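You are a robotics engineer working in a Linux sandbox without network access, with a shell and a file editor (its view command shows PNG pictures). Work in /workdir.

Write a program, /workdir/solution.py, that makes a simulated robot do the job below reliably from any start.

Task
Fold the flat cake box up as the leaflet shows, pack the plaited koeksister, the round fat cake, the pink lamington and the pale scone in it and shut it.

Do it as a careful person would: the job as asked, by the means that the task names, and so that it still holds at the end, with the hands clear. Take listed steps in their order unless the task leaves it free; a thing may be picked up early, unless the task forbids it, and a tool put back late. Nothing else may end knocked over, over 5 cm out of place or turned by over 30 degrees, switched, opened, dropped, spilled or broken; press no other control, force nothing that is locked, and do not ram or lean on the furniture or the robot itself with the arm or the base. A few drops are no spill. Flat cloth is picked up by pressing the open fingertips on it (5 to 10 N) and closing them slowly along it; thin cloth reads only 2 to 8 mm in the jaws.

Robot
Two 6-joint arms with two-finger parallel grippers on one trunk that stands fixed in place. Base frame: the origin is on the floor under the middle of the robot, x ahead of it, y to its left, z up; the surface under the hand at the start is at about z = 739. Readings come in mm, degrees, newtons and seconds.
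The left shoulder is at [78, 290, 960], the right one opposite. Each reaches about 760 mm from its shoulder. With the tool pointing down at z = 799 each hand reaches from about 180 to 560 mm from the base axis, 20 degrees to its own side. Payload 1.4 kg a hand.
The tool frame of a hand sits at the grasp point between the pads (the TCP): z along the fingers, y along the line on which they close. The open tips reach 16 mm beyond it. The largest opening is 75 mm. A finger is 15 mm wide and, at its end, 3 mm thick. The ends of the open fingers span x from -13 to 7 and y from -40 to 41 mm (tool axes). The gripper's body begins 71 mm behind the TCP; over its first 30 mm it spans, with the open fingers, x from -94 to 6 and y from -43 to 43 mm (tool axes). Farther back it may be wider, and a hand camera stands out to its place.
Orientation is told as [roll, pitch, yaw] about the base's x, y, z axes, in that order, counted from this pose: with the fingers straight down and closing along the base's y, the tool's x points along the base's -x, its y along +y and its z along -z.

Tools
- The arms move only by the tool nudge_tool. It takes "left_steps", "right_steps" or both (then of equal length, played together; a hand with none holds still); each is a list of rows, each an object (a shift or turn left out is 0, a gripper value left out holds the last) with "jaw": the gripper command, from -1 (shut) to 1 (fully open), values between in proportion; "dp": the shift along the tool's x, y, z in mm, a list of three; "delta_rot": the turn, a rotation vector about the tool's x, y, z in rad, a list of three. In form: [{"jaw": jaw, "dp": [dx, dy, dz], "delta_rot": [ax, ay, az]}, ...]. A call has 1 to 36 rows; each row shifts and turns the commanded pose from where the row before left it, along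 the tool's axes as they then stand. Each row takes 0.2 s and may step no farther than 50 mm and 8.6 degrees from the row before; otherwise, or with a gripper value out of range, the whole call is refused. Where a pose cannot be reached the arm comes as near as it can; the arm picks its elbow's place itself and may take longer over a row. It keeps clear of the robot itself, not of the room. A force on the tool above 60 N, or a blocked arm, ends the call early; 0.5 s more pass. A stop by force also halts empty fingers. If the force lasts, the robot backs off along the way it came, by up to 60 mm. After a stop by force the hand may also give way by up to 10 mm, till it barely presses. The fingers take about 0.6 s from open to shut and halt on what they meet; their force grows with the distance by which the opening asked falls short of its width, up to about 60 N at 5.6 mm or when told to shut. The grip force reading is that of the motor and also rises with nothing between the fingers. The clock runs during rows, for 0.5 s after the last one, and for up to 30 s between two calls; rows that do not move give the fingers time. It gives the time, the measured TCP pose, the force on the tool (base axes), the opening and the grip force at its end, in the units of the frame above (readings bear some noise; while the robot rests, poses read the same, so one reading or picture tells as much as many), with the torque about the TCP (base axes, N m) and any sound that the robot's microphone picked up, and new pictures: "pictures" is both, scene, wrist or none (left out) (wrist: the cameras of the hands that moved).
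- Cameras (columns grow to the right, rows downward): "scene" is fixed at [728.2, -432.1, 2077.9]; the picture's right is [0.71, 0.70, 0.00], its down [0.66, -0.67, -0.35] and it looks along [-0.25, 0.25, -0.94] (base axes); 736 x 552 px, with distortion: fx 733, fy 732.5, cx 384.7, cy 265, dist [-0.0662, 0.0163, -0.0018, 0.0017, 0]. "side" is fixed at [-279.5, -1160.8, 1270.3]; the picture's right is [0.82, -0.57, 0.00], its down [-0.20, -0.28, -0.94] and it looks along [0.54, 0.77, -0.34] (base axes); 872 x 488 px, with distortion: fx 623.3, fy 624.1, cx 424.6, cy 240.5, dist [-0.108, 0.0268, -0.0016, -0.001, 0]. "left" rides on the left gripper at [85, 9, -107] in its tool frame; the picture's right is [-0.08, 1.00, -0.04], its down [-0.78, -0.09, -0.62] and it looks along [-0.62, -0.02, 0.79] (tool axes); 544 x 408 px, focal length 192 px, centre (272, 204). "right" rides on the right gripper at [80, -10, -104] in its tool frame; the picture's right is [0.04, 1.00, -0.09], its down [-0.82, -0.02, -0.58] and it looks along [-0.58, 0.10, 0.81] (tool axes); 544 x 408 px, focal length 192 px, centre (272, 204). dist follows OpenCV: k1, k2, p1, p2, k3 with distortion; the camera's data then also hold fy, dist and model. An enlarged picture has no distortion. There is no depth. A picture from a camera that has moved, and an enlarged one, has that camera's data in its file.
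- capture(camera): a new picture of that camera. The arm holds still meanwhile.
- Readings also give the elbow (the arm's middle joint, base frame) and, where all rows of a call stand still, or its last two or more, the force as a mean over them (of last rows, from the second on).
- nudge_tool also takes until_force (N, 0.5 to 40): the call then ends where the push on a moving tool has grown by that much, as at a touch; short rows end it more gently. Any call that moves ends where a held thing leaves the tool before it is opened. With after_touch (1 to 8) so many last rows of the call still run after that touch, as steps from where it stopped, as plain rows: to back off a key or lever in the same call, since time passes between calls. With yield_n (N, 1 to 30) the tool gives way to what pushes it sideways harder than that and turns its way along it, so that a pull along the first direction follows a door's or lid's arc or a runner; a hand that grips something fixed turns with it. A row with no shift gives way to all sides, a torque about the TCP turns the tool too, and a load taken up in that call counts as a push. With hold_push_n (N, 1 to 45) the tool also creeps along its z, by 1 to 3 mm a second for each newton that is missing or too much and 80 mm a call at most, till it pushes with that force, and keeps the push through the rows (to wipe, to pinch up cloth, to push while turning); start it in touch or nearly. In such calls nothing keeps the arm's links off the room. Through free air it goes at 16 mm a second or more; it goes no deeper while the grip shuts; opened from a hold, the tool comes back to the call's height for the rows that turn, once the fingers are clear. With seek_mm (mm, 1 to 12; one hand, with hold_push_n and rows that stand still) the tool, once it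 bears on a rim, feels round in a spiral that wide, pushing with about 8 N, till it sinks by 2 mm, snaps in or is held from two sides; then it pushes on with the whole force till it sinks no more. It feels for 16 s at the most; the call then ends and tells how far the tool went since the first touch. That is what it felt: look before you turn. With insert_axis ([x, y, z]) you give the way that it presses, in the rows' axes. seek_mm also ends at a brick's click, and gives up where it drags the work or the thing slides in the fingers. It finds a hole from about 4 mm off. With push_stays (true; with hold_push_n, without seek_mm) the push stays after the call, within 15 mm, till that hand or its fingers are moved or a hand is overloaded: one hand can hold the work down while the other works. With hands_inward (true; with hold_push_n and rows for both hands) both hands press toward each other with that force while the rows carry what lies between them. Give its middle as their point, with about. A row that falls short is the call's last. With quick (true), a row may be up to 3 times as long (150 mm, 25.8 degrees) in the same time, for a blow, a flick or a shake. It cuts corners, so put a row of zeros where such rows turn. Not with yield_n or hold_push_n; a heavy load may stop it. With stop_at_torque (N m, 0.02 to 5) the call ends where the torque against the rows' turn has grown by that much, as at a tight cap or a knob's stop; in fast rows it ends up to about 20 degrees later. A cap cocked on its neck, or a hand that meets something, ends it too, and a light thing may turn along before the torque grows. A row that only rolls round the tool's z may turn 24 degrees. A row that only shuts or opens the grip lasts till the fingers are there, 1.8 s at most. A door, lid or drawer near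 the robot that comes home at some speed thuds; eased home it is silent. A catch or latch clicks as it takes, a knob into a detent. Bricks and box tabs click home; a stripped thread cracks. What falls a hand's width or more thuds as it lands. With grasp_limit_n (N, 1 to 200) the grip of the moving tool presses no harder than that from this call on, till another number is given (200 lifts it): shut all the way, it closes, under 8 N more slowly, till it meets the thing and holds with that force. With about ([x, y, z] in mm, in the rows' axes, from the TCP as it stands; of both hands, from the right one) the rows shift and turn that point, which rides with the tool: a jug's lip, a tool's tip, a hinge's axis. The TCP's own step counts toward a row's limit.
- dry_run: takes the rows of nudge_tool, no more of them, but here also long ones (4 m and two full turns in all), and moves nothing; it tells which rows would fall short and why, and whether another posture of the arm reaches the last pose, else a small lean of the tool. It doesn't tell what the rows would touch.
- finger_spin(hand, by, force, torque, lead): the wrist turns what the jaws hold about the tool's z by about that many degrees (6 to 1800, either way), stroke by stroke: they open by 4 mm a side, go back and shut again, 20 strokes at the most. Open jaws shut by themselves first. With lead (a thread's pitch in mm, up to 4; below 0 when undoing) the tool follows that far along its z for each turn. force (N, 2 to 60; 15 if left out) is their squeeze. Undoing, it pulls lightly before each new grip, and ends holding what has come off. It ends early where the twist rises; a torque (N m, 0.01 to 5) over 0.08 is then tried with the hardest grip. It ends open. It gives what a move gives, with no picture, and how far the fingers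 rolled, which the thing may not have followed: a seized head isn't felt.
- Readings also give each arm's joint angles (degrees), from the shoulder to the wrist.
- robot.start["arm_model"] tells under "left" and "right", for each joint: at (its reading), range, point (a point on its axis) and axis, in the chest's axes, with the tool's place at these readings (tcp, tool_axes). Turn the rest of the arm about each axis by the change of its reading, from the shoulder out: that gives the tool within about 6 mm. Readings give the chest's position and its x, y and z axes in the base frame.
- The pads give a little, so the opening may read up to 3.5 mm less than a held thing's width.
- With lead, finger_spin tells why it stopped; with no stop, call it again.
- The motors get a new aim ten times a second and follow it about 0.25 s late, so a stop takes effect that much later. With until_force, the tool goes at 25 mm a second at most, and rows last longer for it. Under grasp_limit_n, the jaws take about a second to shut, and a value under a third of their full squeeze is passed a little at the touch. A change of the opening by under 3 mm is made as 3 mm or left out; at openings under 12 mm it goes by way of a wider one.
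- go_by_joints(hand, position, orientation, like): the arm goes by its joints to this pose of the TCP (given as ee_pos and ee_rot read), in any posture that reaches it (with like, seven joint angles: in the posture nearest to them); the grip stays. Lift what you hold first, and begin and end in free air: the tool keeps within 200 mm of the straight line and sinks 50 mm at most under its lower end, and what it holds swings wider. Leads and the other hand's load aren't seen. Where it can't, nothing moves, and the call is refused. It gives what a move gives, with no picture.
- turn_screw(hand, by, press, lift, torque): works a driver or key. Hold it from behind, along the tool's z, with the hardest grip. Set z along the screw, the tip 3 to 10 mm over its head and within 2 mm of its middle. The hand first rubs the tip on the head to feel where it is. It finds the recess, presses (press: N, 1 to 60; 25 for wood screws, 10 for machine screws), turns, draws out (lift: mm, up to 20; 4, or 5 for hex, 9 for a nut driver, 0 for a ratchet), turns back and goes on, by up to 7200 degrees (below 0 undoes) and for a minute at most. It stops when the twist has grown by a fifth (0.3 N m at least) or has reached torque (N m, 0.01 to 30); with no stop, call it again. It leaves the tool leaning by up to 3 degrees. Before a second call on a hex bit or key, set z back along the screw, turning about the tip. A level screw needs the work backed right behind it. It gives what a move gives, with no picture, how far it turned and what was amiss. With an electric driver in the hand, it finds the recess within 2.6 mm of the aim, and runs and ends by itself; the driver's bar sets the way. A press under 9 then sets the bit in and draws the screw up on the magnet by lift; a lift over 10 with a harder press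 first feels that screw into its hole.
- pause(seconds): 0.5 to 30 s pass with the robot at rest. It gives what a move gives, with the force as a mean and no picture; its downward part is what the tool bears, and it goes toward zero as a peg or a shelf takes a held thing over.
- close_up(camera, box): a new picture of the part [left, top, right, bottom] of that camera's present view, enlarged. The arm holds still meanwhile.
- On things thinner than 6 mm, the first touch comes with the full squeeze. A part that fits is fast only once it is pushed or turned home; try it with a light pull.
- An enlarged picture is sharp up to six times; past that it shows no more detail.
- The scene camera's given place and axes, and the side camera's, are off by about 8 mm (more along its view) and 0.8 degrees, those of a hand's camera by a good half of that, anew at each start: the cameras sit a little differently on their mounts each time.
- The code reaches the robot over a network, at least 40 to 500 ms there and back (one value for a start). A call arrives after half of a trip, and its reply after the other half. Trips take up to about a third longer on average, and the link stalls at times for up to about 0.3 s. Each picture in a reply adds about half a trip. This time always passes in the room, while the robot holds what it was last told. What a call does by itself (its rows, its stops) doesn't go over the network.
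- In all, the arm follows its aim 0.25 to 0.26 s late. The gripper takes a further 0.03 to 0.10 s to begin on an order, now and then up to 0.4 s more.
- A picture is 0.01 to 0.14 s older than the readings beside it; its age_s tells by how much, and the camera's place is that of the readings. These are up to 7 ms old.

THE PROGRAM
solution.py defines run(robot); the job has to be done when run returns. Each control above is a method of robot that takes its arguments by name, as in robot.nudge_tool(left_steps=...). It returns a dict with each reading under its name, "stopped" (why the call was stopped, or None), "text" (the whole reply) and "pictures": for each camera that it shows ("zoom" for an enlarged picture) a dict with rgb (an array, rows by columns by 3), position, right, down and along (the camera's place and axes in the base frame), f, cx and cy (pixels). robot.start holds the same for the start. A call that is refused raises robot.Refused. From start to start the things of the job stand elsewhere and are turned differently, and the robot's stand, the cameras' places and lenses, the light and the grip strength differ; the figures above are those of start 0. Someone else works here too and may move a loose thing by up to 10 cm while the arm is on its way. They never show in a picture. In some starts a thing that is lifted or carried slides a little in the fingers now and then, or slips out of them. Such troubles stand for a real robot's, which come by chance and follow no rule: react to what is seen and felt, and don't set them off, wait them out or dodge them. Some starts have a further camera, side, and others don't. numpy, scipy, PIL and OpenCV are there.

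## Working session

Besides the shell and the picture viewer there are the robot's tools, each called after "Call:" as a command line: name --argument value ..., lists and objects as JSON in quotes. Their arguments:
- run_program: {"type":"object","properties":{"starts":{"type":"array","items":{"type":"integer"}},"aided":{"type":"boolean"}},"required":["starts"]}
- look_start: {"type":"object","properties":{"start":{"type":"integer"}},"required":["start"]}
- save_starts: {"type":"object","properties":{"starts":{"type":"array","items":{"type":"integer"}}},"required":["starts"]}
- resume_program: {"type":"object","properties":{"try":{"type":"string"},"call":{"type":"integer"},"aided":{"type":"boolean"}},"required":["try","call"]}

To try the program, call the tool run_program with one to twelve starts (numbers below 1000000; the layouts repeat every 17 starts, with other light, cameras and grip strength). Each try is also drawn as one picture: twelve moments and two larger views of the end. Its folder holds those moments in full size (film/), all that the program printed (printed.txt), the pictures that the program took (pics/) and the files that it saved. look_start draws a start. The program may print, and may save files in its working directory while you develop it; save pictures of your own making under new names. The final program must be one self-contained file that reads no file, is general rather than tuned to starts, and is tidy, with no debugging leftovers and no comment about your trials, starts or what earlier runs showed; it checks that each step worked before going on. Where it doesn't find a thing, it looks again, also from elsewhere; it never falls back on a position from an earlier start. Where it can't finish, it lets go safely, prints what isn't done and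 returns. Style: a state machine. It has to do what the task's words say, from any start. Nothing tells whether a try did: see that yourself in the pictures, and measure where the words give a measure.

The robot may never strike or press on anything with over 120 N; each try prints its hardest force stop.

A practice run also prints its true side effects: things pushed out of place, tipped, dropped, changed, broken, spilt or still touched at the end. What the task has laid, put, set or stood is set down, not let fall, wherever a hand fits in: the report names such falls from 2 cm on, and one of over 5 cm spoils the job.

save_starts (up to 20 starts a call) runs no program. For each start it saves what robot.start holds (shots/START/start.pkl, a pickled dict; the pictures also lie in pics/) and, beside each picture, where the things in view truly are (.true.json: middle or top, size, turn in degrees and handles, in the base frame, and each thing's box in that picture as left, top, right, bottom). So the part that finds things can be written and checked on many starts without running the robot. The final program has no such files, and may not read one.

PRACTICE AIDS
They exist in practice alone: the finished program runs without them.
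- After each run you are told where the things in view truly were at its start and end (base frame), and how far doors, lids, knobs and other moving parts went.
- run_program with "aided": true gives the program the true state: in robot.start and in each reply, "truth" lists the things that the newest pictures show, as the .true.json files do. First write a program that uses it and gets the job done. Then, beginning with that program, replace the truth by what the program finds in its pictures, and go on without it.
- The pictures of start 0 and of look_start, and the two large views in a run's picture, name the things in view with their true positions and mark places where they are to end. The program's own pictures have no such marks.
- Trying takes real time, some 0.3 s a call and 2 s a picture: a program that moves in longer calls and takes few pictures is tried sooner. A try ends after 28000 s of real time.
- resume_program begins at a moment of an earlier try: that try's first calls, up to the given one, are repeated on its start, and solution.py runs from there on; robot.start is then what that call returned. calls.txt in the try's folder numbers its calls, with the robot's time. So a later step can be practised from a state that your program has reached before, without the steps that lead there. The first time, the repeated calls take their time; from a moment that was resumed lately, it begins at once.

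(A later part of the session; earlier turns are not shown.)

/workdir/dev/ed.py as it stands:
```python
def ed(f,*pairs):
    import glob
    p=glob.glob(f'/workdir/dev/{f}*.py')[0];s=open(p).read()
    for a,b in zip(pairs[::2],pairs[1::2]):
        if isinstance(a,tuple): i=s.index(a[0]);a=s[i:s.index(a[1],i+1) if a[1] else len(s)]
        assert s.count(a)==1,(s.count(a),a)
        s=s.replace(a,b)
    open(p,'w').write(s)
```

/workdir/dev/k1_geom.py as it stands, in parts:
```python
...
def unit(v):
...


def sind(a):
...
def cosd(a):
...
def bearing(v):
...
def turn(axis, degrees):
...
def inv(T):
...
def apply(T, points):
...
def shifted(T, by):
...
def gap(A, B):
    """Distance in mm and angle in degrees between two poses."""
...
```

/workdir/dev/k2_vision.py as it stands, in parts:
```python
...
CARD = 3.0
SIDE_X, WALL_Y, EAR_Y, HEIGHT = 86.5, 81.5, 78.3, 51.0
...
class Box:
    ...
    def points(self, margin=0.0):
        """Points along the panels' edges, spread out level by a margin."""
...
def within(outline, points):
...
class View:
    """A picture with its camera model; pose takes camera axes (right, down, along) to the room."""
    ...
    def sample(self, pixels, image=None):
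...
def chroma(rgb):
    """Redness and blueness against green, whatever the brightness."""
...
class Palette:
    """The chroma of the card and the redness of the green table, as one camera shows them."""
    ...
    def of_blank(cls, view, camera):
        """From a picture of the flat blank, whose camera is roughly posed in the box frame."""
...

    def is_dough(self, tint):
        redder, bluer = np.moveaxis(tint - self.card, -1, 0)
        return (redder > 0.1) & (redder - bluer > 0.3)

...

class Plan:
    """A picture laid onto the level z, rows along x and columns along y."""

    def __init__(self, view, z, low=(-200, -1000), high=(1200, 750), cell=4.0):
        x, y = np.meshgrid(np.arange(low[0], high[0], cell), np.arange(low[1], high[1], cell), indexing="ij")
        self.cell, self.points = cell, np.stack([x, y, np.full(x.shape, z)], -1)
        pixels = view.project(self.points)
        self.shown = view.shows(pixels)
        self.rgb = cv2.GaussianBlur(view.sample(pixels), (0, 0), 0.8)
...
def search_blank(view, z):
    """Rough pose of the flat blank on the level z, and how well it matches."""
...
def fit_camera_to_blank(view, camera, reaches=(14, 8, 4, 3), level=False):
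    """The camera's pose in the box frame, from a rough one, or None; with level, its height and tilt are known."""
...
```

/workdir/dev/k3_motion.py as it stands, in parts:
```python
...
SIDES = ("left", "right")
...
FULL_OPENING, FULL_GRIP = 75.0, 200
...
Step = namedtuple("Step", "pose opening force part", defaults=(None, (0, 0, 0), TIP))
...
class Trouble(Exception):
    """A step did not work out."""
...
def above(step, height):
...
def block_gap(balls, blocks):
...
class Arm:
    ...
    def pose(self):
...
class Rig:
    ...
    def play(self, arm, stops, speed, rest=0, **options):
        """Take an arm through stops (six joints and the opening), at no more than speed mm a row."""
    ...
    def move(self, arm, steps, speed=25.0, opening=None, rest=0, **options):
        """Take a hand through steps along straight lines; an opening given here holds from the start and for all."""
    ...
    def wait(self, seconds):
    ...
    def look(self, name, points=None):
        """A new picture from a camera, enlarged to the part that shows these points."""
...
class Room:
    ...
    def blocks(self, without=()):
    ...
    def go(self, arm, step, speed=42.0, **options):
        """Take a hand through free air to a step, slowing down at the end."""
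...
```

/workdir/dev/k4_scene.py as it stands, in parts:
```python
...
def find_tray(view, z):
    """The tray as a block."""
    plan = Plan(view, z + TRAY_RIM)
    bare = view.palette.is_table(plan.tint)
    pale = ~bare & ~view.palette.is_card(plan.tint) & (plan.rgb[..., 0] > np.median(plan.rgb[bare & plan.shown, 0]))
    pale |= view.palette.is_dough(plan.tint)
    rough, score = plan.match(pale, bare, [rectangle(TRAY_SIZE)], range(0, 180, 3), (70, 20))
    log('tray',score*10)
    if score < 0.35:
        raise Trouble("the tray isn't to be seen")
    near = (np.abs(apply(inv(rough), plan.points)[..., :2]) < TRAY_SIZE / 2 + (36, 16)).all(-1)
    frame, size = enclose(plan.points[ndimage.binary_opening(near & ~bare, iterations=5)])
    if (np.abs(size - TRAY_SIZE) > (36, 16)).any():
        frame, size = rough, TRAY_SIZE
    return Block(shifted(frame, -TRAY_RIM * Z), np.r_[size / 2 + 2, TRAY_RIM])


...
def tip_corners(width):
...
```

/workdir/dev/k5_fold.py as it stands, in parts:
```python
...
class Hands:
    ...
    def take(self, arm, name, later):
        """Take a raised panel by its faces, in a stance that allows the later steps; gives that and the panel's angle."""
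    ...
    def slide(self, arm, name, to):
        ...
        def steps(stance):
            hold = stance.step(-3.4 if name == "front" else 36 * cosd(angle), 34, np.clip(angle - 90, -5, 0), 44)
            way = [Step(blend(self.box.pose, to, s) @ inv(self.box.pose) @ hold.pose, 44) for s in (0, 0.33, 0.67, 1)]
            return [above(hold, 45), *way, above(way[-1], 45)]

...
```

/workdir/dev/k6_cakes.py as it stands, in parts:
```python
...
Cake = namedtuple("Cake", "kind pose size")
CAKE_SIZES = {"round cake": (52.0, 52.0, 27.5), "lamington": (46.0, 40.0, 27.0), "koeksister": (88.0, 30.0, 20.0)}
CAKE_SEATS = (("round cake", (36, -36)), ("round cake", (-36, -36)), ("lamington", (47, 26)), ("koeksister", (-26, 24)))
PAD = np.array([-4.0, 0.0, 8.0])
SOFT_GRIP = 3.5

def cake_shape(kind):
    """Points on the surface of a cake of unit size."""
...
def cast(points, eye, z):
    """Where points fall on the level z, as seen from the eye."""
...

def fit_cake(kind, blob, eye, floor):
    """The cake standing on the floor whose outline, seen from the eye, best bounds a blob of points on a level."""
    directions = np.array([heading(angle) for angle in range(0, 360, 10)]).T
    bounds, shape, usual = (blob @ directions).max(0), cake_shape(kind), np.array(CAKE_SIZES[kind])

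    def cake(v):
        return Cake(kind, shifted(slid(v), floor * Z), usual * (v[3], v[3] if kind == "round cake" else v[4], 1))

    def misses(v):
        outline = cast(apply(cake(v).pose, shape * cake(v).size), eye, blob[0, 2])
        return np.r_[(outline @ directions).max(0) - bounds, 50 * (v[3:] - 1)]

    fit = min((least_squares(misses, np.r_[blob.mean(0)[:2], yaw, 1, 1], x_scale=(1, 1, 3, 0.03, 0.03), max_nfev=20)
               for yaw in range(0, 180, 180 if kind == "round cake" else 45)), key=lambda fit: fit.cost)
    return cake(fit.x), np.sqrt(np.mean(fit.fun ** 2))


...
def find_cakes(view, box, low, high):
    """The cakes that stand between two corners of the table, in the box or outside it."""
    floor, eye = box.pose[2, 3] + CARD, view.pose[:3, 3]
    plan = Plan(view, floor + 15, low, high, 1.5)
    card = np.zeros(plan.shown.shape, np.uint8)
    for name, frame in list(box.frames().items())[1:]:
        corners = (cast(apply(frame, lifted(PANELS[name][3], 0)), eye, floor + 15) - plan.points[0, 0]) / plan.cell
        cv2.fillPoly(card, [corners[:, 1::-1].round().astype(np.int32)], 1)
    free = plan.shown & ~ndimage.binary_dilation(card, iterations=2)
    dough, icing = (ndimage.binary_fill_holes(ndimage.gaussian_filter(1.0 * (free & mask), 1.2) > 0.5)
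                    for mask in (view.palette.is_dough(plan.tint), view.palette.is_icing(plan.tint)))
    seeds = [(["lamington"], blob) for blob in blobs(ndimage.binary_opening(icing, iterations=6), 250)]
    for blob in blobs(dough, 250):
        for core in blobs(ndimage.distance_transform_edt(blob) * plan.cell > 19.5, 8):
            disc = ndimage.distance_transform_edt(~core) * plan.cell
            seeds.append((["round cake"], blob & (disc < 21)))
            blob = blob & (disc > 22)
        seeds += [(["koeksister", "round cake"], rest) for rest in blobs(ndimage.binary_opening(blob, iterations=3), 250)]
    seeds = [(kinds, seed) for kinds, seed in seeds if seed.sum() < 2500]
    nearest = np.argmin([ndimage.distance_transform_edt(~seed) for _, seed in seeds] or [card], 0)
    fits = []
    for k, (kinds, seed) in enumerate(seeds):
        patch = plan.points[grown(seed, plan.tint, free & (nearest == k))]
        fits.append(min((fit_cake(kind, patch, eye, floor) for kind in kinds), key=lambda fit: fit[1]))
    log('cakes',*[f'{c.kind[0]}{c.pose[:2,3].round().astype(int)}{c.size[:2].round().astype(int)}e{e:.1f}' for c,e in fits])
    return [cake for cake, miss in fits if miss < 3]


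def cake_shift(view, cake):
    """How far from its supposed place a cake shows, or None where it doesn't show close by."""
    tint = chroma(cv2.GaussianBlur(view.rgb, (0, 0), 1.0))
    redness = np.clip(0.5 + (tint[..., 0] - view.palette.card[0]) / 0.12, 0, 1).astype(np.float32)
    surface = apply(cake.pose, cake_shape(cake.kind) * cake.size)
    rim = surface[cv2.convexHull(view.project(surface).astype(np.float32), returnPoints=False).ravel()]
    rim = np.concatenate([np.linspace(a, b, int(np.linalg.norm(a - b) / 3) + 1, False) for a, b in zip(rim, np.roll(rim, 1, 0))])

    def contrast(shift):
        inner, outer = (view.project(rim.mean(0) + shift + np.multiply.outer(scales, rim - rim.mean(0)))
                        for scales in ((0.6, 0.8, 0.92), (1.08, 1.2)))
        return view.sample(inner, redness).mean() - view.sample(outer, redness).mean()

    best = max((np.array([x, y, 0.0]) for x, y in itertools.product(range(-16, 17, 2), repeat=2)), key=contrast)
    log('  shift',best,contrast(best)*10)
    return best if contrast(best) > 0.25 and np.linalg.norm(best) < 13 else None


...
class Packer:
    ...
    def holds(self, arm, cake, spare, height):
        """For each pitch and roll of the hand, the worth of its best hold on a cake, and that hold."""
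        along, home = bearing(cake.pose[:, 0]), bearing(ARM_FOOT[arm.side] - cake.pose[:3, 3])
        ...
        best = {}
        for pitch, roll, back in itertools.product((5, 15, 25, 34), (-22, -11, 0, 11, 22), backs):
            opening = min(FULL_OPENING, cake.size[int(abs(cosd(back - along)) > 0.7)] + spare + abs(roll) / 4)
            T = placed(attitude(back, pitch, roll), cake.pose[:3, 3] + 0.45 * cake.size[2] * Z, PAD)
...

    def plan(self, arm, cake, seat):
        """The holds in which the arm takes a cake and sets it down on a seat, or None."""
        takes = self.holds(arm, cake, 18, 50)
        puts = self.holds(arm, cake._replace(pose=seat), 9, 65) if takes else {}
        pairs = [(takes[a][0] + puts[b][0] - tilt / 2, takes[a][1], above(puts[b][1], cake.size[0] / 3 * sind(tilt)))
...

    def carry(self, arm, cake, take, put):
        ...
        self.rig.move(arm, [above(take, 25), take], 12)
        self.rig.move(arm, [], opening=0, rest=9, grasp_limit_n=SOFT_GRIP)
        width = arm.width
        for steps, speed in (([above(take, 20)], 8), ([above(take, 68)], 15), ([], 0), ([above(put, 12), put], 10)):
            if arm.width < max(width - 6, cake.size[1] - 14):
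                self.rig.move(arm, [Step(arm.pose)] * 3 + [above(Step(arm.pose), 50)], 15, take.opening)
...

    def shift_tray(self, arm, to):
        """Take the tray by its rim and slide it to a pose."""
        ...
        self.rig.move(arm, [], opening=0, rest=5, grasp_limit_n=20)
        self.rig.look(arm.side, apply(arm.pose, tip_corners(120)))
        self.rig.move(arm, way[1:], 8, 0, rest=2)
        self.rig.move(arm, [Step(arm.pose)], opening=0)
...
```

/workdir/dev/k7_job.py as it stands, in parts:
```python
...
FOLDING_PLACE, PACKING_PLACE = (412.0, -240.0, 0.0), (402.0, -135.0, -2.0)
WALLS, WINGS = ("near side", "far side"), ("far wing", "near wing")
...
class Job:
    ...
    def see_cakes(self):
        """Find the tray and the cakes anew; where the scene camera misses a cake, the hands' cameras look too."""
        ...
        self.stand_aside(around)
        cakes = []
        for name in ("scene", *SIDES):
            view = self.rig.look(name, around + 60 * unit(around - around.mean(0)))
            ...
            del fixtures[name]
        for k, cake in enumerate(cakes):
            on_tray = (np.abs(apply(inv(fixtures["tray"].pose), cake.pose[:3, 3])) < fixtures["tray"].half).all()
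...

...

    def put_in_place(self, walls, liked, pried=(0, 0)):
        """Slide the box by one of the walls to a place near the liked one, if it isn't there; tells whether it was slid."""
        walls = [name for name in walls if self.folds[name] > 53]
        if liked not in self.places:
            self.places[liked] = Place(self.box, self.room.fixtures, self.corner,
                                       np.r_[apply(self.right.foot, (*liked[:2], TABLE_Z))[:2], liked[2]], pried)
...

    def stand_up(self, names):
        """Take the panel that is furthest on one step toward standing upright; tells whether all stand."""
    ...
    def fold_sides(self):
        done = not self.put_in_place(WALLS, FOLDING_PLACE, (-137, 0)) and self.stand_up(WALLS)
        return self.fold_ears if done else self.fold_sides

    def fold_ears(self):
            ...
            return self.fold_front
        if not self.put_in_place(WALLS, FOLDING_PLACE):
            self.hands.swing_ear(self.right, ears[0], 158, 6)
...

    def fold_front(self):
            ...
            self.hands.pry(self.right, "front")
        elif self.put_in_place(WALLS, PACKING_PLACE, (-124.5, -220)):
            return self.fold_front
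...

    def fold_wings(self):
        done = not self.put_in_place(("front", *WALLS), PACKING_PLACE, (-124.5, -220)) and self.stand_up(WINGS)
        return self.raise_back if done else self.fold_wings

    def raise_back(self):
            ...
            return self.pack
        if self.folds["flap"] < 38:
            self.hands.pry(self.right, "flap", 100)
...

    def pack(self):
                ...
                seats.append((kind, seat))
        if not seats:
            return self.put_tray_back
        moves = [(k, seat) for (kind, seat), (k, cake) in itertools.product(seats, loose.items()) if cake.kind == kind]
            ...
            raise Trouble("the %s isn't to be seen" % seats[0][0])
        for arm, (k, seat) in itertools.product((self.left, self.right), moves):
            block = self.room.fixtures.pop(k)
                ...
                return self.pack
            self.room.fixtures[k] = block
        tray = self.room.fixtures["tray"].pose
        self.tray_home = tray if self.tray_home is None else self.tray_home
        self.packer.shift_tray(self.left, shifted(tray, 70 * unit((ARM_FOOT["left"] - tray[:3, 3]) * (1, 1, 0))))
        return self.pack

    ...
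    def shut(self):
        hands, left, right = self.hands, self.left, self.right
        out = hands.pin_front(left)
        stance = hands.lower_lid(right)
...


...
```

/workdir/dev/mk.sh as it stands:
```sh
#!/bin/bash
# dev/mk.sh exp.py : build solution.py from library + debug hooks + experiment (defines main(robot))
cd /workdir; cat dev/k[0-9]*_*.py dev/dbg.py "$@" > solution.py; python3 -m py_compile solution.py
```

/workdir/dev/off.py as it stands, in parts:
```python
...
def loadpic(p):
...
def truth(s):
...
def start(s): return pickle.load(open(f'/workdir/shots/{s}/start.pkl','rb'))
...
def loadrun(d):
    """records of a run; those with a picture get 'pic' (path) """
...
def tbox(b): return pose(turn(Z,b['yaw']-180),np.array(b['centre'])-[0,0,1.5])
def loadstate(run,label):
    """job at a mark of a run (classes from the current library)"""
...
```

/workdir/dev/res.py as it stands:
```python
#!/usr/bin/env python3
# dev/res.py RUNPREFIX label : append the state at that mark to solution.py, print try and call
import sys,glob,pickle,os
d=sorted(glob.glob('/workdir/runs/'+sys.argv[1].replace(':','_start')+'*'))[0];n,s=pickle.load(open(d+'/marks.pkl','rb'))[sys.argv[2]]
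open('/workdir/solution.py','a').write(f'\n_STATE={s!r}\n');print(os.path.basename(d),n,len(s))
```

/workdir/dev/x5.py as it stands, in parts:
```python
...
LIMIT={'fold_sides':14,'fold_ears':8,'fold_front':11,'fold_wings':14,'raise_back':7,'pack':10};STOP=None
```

View /workdir/pics/m.png

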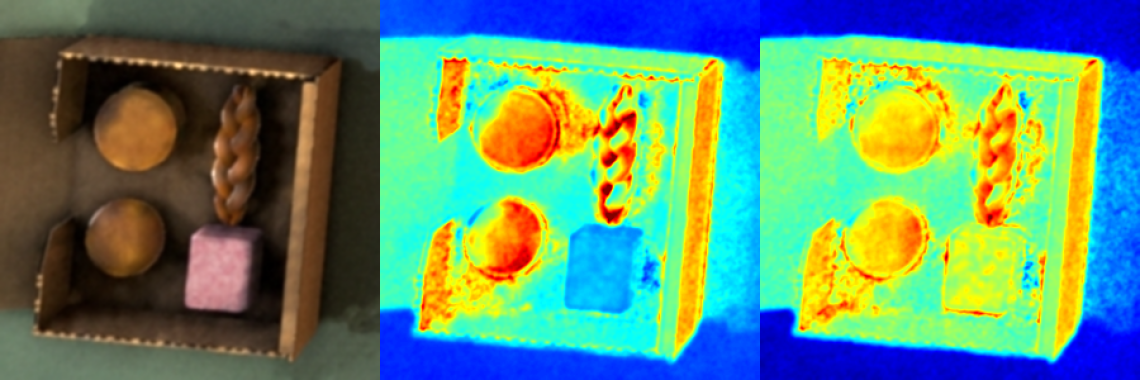

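```bash
cd /workdir; cp dev/k6_cakes.py dev/old/k6_blob.py; cat > /tmp/e.py <<'E'
exec(open('/workdir/dev/ed.py').read())
ed('k6',('def fit_cake','def cake_shift'),'''def redness(rgb, palette, light):
    """From 0 to 1, by how much each pixel is redder than card would be; all the cakes are."""
    excess = rgb[..., 0] + 6 - (rgb[..., 1] + 6) * np.exp(palette.card[0])
    return np.clip((excess / light - 0.02) / 0.12, 0, 1).astype(np.float32)


def find_cakes(view, floor, low, high, blocks):
    """The cakes that show between two corners of the table, beside the blocks."""
    plan, eye = Plan(view, floor + 14, low, high, 1.5), view.pose[:3, 3]
    free = plan.shown.astype(np.uint8)
    for block in blocks:
        corners = cast(apply(block.pose, list(itertools.product((-1, 1), repeat=3)) * (block.half + 1)), eye, floor + 14)
        cv2.fillPoly(free, [cv2.convexHull(((corners - plan.points[0, 0]) / plan.cell)[:, 1::-1].round().astype(np.int32))], 0)
    red = redness(plan.rgb, view.palette, np.median(plan.rgb[plan.shown, 1]))
    pink = plan.tint[..., 1] > view.palette.card[1] + 0.15

    def match(kind):
        outline = cv2.convexHull((cake_shape(kind) * CAKE_SIZES[kind])[:, :2].astype(np.float32))[:, 0]
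        shown = red * (pink == (kind == "lamington"))
        where, score = plan.match(shown * free, (1 - shown) * free, [outline], range(0, 180, 180 if kind == "round cake" else 5), (30, 7))
        return score, kind, where, outline

    cakes, kinds = [], [kind for kind, _ in CAKE_SEATS]
    while kinds:
        score, kind, where, outline = max(map(match, set(kinds)), key=lambda found: found[0])
        log('  ',kind[0],where[:2,3].round().astype(int),score*10)
        if score < 0.22:
            break
        kinds.remove(kind)
        free[within(1.1 * outline, apply(inv(where), plan.points.reshape(-1, 3))).reshape(free.shape)] = 0
        where[:3, 3] = *cast(where[None, :3, 3], eye, floor + CAKE_SIZES[kind][2] / 2)[0, :2], floor
        cakes.append(Cake(kind, where, np.array(CAKE_SIZES[kind])))
    return cakes


''',('    tint = chroma(cv2.GaussianBlur(view.rgb, (0, 0), 1.0))\n','    surface'),'''    red = redness(cv2.GaussianBlur(view.rgb, (0, 0), 1.0), view.palette, np.median(view.rgb[..., 1]))
''','view.sample(inner, redness).mean() - view.sample(outer, redness).mean()','view.sample(inner, red).mean() - view.sample(outer, red).mean()',
'(52.0, 52.0, 27.5)','(51.0, 51.0, 27.5)','(88.0, 30.0, 20.0)','(86.0, 30.0, 21.0)')
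ed('k2',('    def is_dough','class Plan'),'''
''')
ed('k4','view.palette.is_dough(plan.tint)','plan.tint[..., 0] > view.palette.card[0] + 0.1')
E
python3 /tmp/e.py; cat > /tmp/a.py <<'E'
exec(open('/workdir/dev/off.py').read())
log=lambda *a:print(*[f'{x:.1f}' if isinstance(x,float) else x for x in a],end='')
j=loadstate('056:9','pack5');bl=[b for n,b in j.box.blocks().items() if n!='bottom']+[j.room.fixtures['leaflet']]
N=('round fat cake','pale scone','plaited koeksister','pink lamington')
for r in loadrun('056:9'):
  if r['n'] in(504,521,540,559,571,590,591,592):
    n={591:'left',592:'right'}.get(r['n'],'scene')
    v=View(loadpic(r['pic']),j.rig.cameras[n].palette);v.pose=j.rig.cameras[n].pose if n=='scene' else r['arms'][n]['pose']@r['arms'][n]['mount']
    t=time.time();C=find_cakes(v,j.box.pose[2,3]+3,(150,-330),(750,300),bl);o=[]
    for n in N:
        T=r['truth'][n];p=apply(j.W,T['centre']);c=min(C,key=lambda c:np.linalg.norm(c.pose[:3,3]-p));o.append(f"{c.kind[0]} {np.linalg.norm((c.pose[:3,3]-p)[:2]):.0f}"+(f" {(bearing(c.pose[:,0])-T['yaw']+90)%180-90:.0f}" if c.kind[0]!='r' else ''))
    print(' ',round(time.time()-t,1),o)
for s in range(15):
    T=truth(s);B=tbox(T['flat cake box']);v=View(start(s)['pictures']['scene']);l=log;log=lambda *a:0;c=inv(search_blank(v,B[2,3])[0])@v.pose
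    c2=fit_camera_to_blank(v,c,(8,4,3),level=True);c=c if c2 is None else c2;v.palette=Palette.of_blank(v,c);v.pose=B@c;S=[];log=lambda *a:S.append(round(a[-1]))
    C=find_cakes(v,B[2,3]+3,(200,-200),(850,480),[]);o=[]
    for n in N:
        c=min(C,key=lambda c:np.linalg.norm(c.pose[:3,3]-T[n]['centre']));o.append(f"{c.kind[0]} {np.linalg.norm((c.pose[:3,3]-T[n]['centre'])[:2]):.0f} s{T[n]['size'][0]:.0f}"+(f" {(bearing(c.pose[:,0])-T[n]['yaw']+90)%180-90:.0f}" if c.kind[0]!='r' else ''))
    print(s,S,' | '.join(o))
E
python3 /tmp/a.py
```

```text
   r [330  58] 9.1   k [555  78] 8.2   r [470  70] 7.3   l [393  60] 6.7  0.4 ['r 2', 'r 0', 'k 3 1', 'l 6 -89']
   k [555  78] 8.0   r [ 424 -184] 7.3   r [470  69] 7.2   l [393  62] 6.7  0.3 ['r 4', 'r 1', 'k 3 1', 'l 5 -89']
   k [555  78] 8.0   r [ 426 -184] 7.3   r [ 358 -178] 7.2   l [393  62] 6.7  0.3 ['r 4', 'r 4', 'k 3 1', 'l 5 -89']
   k [555  78] 8.0   r [ 426 -184] 7.7   r [ 358 -178] 7.3   l [ 444 -128] 6.3  0.3 ['r 4', 'r 4', 'k 3 1', 'l 3 6']
   k [555  78] 8.1   r [ 424 -184] 7.9   r [ 358 -178] 7.2   l [ 444 -128] 6.5  0.3 ['r 4', 'r 4', 'k 3 1', 'l 3 6']
   r [ 424 -184] 7.6   r [ 358 -178] 7.4   k [ 374 -117] 7.3   l [ 446 -129] 6.1  0.4 ['r 4', 'r 4', 'k 1 1', 'l 5 1']
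   k [ 424 -176] 4.7   r [ 366 -176] 4.2   l [ 446 -135] 2.5   r [628 -52] 2.0  0.2 ['k 9 0', 'r 12', 'r 58', 'l 11 -39']
   r [ 358 -170] 7.9   k [ 370 -118] 7.1   r [ 424 -184] 5.9   l [ 392 -123] 2.7  0.4 ['r 5', 'r 10', 'k 3 1', 'l 53 -14']
0 [9, 7, 6, 5] r 2 s57 | r 2 s49 | k 1 s92 4 | l 8 s49 -88
1 [9, 9, 8, 7] r 5 s53 | r 3 s51 | k 4 s91 0 | l 9 s48 -88
2 [9, 9, 9, 7] r 5 s52 | r 7 s49 | k 2 s87 -2 | l 4 s44 86
3 [9, 8, 8, 6] r 2 s57 | r 2 s48 | k 2 s92 -1 | l 1 s45 1
4 [9, 9, 7, 7] r 12 s55 | r 15 s49 | k 11 s86 -1 | l 12 s43 3
5 [9, 8, 7, 6] r 6 s55 | r 5 s47 | k 4 s94 3 | l 5 s45 0
6 [9, 9, 7, 7] r 4 s51 | r 6 s51 | k 4 s93 0 | l 8 s48 4
7 [8, 8, 8, 8] r 1 s53 | r 4 s51 | k 1 s89 -3 | l 3 s46 -2
8 [9, 9, 8, 7] r 9 s50 | r 10 s49 | k 9 s86 3 | l 16 s47 -88
9 [9, 8, 7, 7] r 7 s49 | r 3 s53 | k 3 s89 -4 | l 1 s46 -89
10 [8, 8, 7, 6] r 6 s51 | r 9 s52 | k 6 s91 2 | l 5 s48 86
11 [9, 8, 8, 6] r 2 s52 | r 4 s54 | k 0 s87 0 | l 2 s43 5
12 [9, 9, 7, 6] r 3 s54 | r 5 s50 | k 4 s84 3 | l 9 s47 -88
13 [9, 8, 7, 7] r 4 s56 | r 0 s47 | k 1 s83 0 | l 1 s48 1
14 [9, 9, 8, 7] r 13 s51 | r 17 s49 | k 16 s86 3 | l 15 s44 5
```

```bash
cd /workdir; cat > /tmp/e.py <<'E'
exec(open('/workdir/dev/ed.py').read())
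ed('k6','''def find_cakes(view, floor, low, high, blocks):
    """The cakes that show between two corners of the table, beside the blocks."""''','''def find_cakes(view, kinds, floor, low, high, blocks):
    """Those of the cakes that show between two corners of the table, beside the blocks."""''',
'cakes, kinds = [], [kind for kind, _ in CAKE_SEATS]','cakes, kinds = [], list(kinds)','score < 0.22','score < 0.35','(46.0, 40.0, 27.0)','(44.0, 44.0, 27.0)',
'SOFT_GRIP = 3.5','SOFT_GRIP = 2.5',
'cake.size[int(abs(cosd(back - along)) > 0.7)]','cake.size[1]',
'''        takes = self.holds(arm, cake, 18, 50)
''','''        surface = apply(seat, cake_shape(cake.kind) * cake.size)
        if block_gap(np.c_[surface, np.zeros(len(surface))], list(self.room.fixtures.values())) < -5:
            return None
        takes = self.holds(arm, cake, 20, 50)
''',
('        self.rig.move(arm, [], opening=0, rest=9','    def shift_tray'),'''        self.rig.play(arm, [np.r_[arm.aim, width] for width in np.arange(take.opening, cake.size[1] - 17, -1.5)], 12, 4,
                      grasp_limit_n=SOFT_GRIP)
        width = arm.width
        for steps, speed in (([above(take, 20)], 8), ([above(take, 68)], 15), ([], 0), ([above(put, 12), put], 10)):
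            if arm.width < max(width - 4, arm.opening + 1):
                raise Trouble("the %s isn't in the fingers" % cake.kind)
            if steps:
                self.rig.move(arm, steps, speed, arm.opening)
            else:
                self.room.go(arm, Step(above(put, 68).pose), 24)
        self.rig.move(arm, [put] * 4 + [above(put, 30), above(put, 65)], 12, min(FULL_OPENING, arm.width + 13))

''','        self.rig.look(arm.side, apply(arm.pose, tip_corners(120)))\n','')
ed('k7',('        cakes = []\n        for name in ("scene"','        for k, cake in enumerate(cakes)'),'''        cakes, kinds = [], [kind for kind, _ in CAKE_SEATS]
        for name in ("scene", *SIDES):
            view = self.rig.look(name, around + 60 * unit(around - around.mean(0)))
            if name == "scene":
                fixtures["tray"] = find_tray(view, z)
            blocks = self.room.blocks(("bottom", "tray", "wall", *range(len(CAKE_SEATS)))) + list(map(cake_block, cakes))
            for cake in find_cakes(view, kinds, z + CARD, around.min(0) - 100, around.max(0) + 100, blocks):
                cakes.append(cake)
                kinds.remove(cake.kind)
            if not kinds:
                break
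        else:
            raise Trouble("the %s isn't to be seen" % kinds[0])
''',('        if not seats:\n','        for arm, (k, seat)'),'''        strays = [k for k, cake in loose.items() if (np.abs(apply(inv(self.box.pose), cake.pose[:3, 3])) < EAR_Y).all()]
        moves = [(k, seat) for k, (kind, seat) in itertools.product(strays, seats) if loose[k].kind == kind]
        moves += [(k, seat) for (kind, seat), k in itertools.product(seats, loose) if loose[k].kind == kind and k not in strays]
''','''            self.room.fixtures[k] = block
''','''            self.room.fixtures[k] = block
        if len(strays) == len(loose):
            return self.put_tray_back
''')
E
python3 /tmp/e.py; cat > /tmp/a.py <<'E'
exec(open('/workdir/dev/off.py').read())
log=print
j=loadstate('056:9','pack5');R={r['n']:r for r in loadrun('056:9')}
for n,name,kind in((506,'round fat cake','round cake'),(525,'pale scone','round cake'),(544,'pink lamington','lamington'),(575,'plaited koeksister','koeksister'),(614,'round fat cake','round cake')):
    r=R[n];v=View(loadpic(r['pic']),j.rig.cameras['left'].palette);v.pose=r['arms']['left']['pose']@r['arms']['left']['mount'];T=r['truth'][name]
    for d in (0,30): cake_shift(v,Cake(kind,j.W@pose(turn(Z,T['yaw']),np.array(T['centre'])+(0,d,-T['size'][2]/2)),np.array(CAKE_SIZES[kind])))
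E
python3 /tmp/a.py; dev/mk.sh dev/x5.py; python3 dev/res.py 056:9 raise_back
```

```text
  shift [ 0. -2.  0.] 6.395929
  shift [ -8. -16.   0.] 3.5597467
  shift [-2.  2.  0.] 7.671503
  shift [  0. -16.   0.] 3.4908538
  shift [-4.  2.  0.] 7.697094
  shift [ -2. -16.   0.] 4.365323
  shift [-2.  2.  0.] 8.422245
  shift [-10. -16.   0.] 4.7329664
  shift [2. 2. 0.] 6.585653
  shift [ -8. -16.   0.] 2.2904966
056_start9 501 17200
```

```bash
cd /workdir; cat > /tmp/e.py <<'E'
exec(open('/workdir/dev/ed.py').read())
ed('k6',('        self.rig.play(arm, [np.r_[arm.aim, width]','    def shift_tray'),'''        widths = (*np.arange(take.opening, cake.size[1] - 16, -1.5), 0)
        self.rig.play(arm, [np.r_[arm.aim, width] for width in widths], 12, 4, grasp_limit_n=SOFT_GRIP)
        try:
            self.rig.move(arm, [above(take, 20)], 8, 0)
            self.rig.move(arm, [above(take, 68)], 15, 0)
            self.set_down(arm, cake, put)
        except Trouble:
            self.rig.wait(1)
            self.set_down(arm, cake, take)
            raise

    def set_down(self, arm, cake, hold):
        if arm.width < cake.size[1] - 18:
            raise Trouble("the %s isn't in the fingers" % cake.kind)
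        if gap(arm.pose, hold.pose)[0] > 40:
            self.room.go(arm, Step(above(hold, 68).pose), 24)
        self.rig.move(arm, [above(hold, 12), hold], 10, 0)
        self.rig.move(arm, [hold] * 4 + [above(hold, 30), above(hold, 65)], 12, min(FULL_OPENING, arm.width + 13))

''')
E
python3 /tmp/e.py; dev/mk.sh dev/x5.py; python3 dev/res.py 056:9 raise_back; python3 dev/fake.py 9; head -9 /tmp/fake/log.txt | cut -c1-150; cat > /tmp/x.py <<'E'
_m=main
def main(robot):
    job.see_cakes();t=job.room.fixtures['tray'].pose;job.tray_home=shifted(t,(50,0,0));job.next='put_tray_back';LIMIT['put_tray_back']=1;_m(robot);job.next='shut';_m(robot)
E
dev/mk.sh dev/x5.py /tmp/x.py; python3 dev/res.py 056:9 raise_back; python3 dev/fake.py 9; grep -v '^#' /tmp/fake/log.txt | cut -c1-150
```

```text
056_start9 501 17200
pack trouble: the round cake isn't where it was
pack trouble: the round cake isn't where it was
pack trouble: the round cake isn't where it was
gave up pack
#502 t4 r[-108 -80 203] F[-1 -1 0] w75 |393,-127 y-6 F89 T90 I90 B28 Fl56 nS89 fS92 nFE90 fFE90 nBE88 fBE89 nW99 fW99
#503 t6 l[-210 351 197] F[0 0 0] w75
tray 6.9  r [330  60] 8.9  k [555  78] 8.2  r [469  70] 6.8  l [393  63] 6.7
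plan round cake 20 12 53.5
#505 t9 l[-83 198 61] F[0 0 0] w74 shift [-8. 16.  0.] 0.00054707297
TROUBLE the round cake isn't where it was
== pack1 506 cpu 2.6
#507 t12 r[-84 -284 203] F[-1 -1 0] w75
#508 t14 l[-144 333 198] F[0 0 0] w75
056_start9 501 17200
gave up put_tray_back
shut trouble: the left hand can't get at the front
shut trouble: the left hand can't get at the front
shut trouble: the left hand can't get at the front
gave up shut
tray 6.9  r [330  60] 8.9  k [555  78] 8.2  r [469  70] 6.8  l [393  63] 6.7
tray 24.9 [421.8  15.1 760.6] [  0.   0. -10.]
tray 6.9  r [330  60] 8.9  k [555  78] 8.2  r [469  70] 6.8  l [393  63] 6.7
== put_tray_back1 512 cpu 4.3
stance front 14.0 [ 0.  81.5  0. ] [-9.4  0.  -3.4]
stance back 14.0 [  0.  -81.5   0. ] [ 8.7 -0.  -5. ]
TROUBLE the left hand can't get at the front
== shut1 533 cpu 4.9
stance front 14.0 [ 0.  81.5  0. ] [-9.4  0.  -3.4]
stance back 14.0 [  0.  -81.5   0. ] [ 8.7 -0.  -5. ]
TROUBLE the left hand can't get at the front
== shut2 558 cpu 5.4
stance front 14.0 [ 0.  81.5  0. ] [-9.4  0.  -3.4]
stance back 14.0 [  0.  -81.5   0. ] [ 8.7 -0.  -5. ]
TROUBLE the left hand can't get at the front
== shut3 583 cpu 6.0
== end 583 cpu 6.0
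```

```bash
cd /workdir; cat > /tmp/e.py <<'E'
exec(open('/workdir/dev/ed.py').read())
ed('k5','''else 36 * cosd(angle), 34, np.clip''','''else 36 * cosd(angle), 38 * sind(angle), np.clip''')
ed('k7','''        done = not self.put_in_place(("front", *WALLS), PACKING_PLACE, (-124.5, -220)) and self.stand_up(WINGS)''','''        done = not self.put_in_place(PACKING_PLACE) and self.stand_up(WINGS)''',
'self.put_in_place(WALLS, PACKING_PLACE, (-124.5, -220))','self.put_in_place(PACKING_PLACE)',
'self.put_in_place(WALLS, FOLDING_PLACE, (-137, 0))','self.put_in_place(FOLDING_PLACE)','self.put_in_place(WALLS, FOLDING_PLACE)','self.put_in_place(FOLDING_PLACE)',
'def put_in_place(self, walls, liked, pried=(0, 0)):','def put_in_place(self, liked):','by one of the walls','by a standing side wall',
'''in walls if self.folds[name] > 53]
        if liked not in self.places:
''','''in WALLS if self.folds[name] > 53]
        if liked not in self.places:
            pried = (-137, 0) if liked == FOLDING_PLACE else (-124.5, -220)
''','''        if self.folds["flap"] < 38:''','''        if self.put_in_place(PACKING_PLACE):
            return self.raise_back
        if self.folds["flap"] < 38:''','''        hands, left, right = self.hands, self.left, self.right
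''','''        if self.put_in_place(PACKING_PLACE):
            return self.shut
        hands, left, right = self.hands, self.left, self.right
''')
E
python3 /tmp/e.py; dev/mk.sh dev/x5.py; python3 dev/res.py 056:9 fold_wings3; python3 dev/fake.py 9; dev/mk.sh dev/x5.py
```

```text
056_start9 417 17132
gave up fold_wings
```

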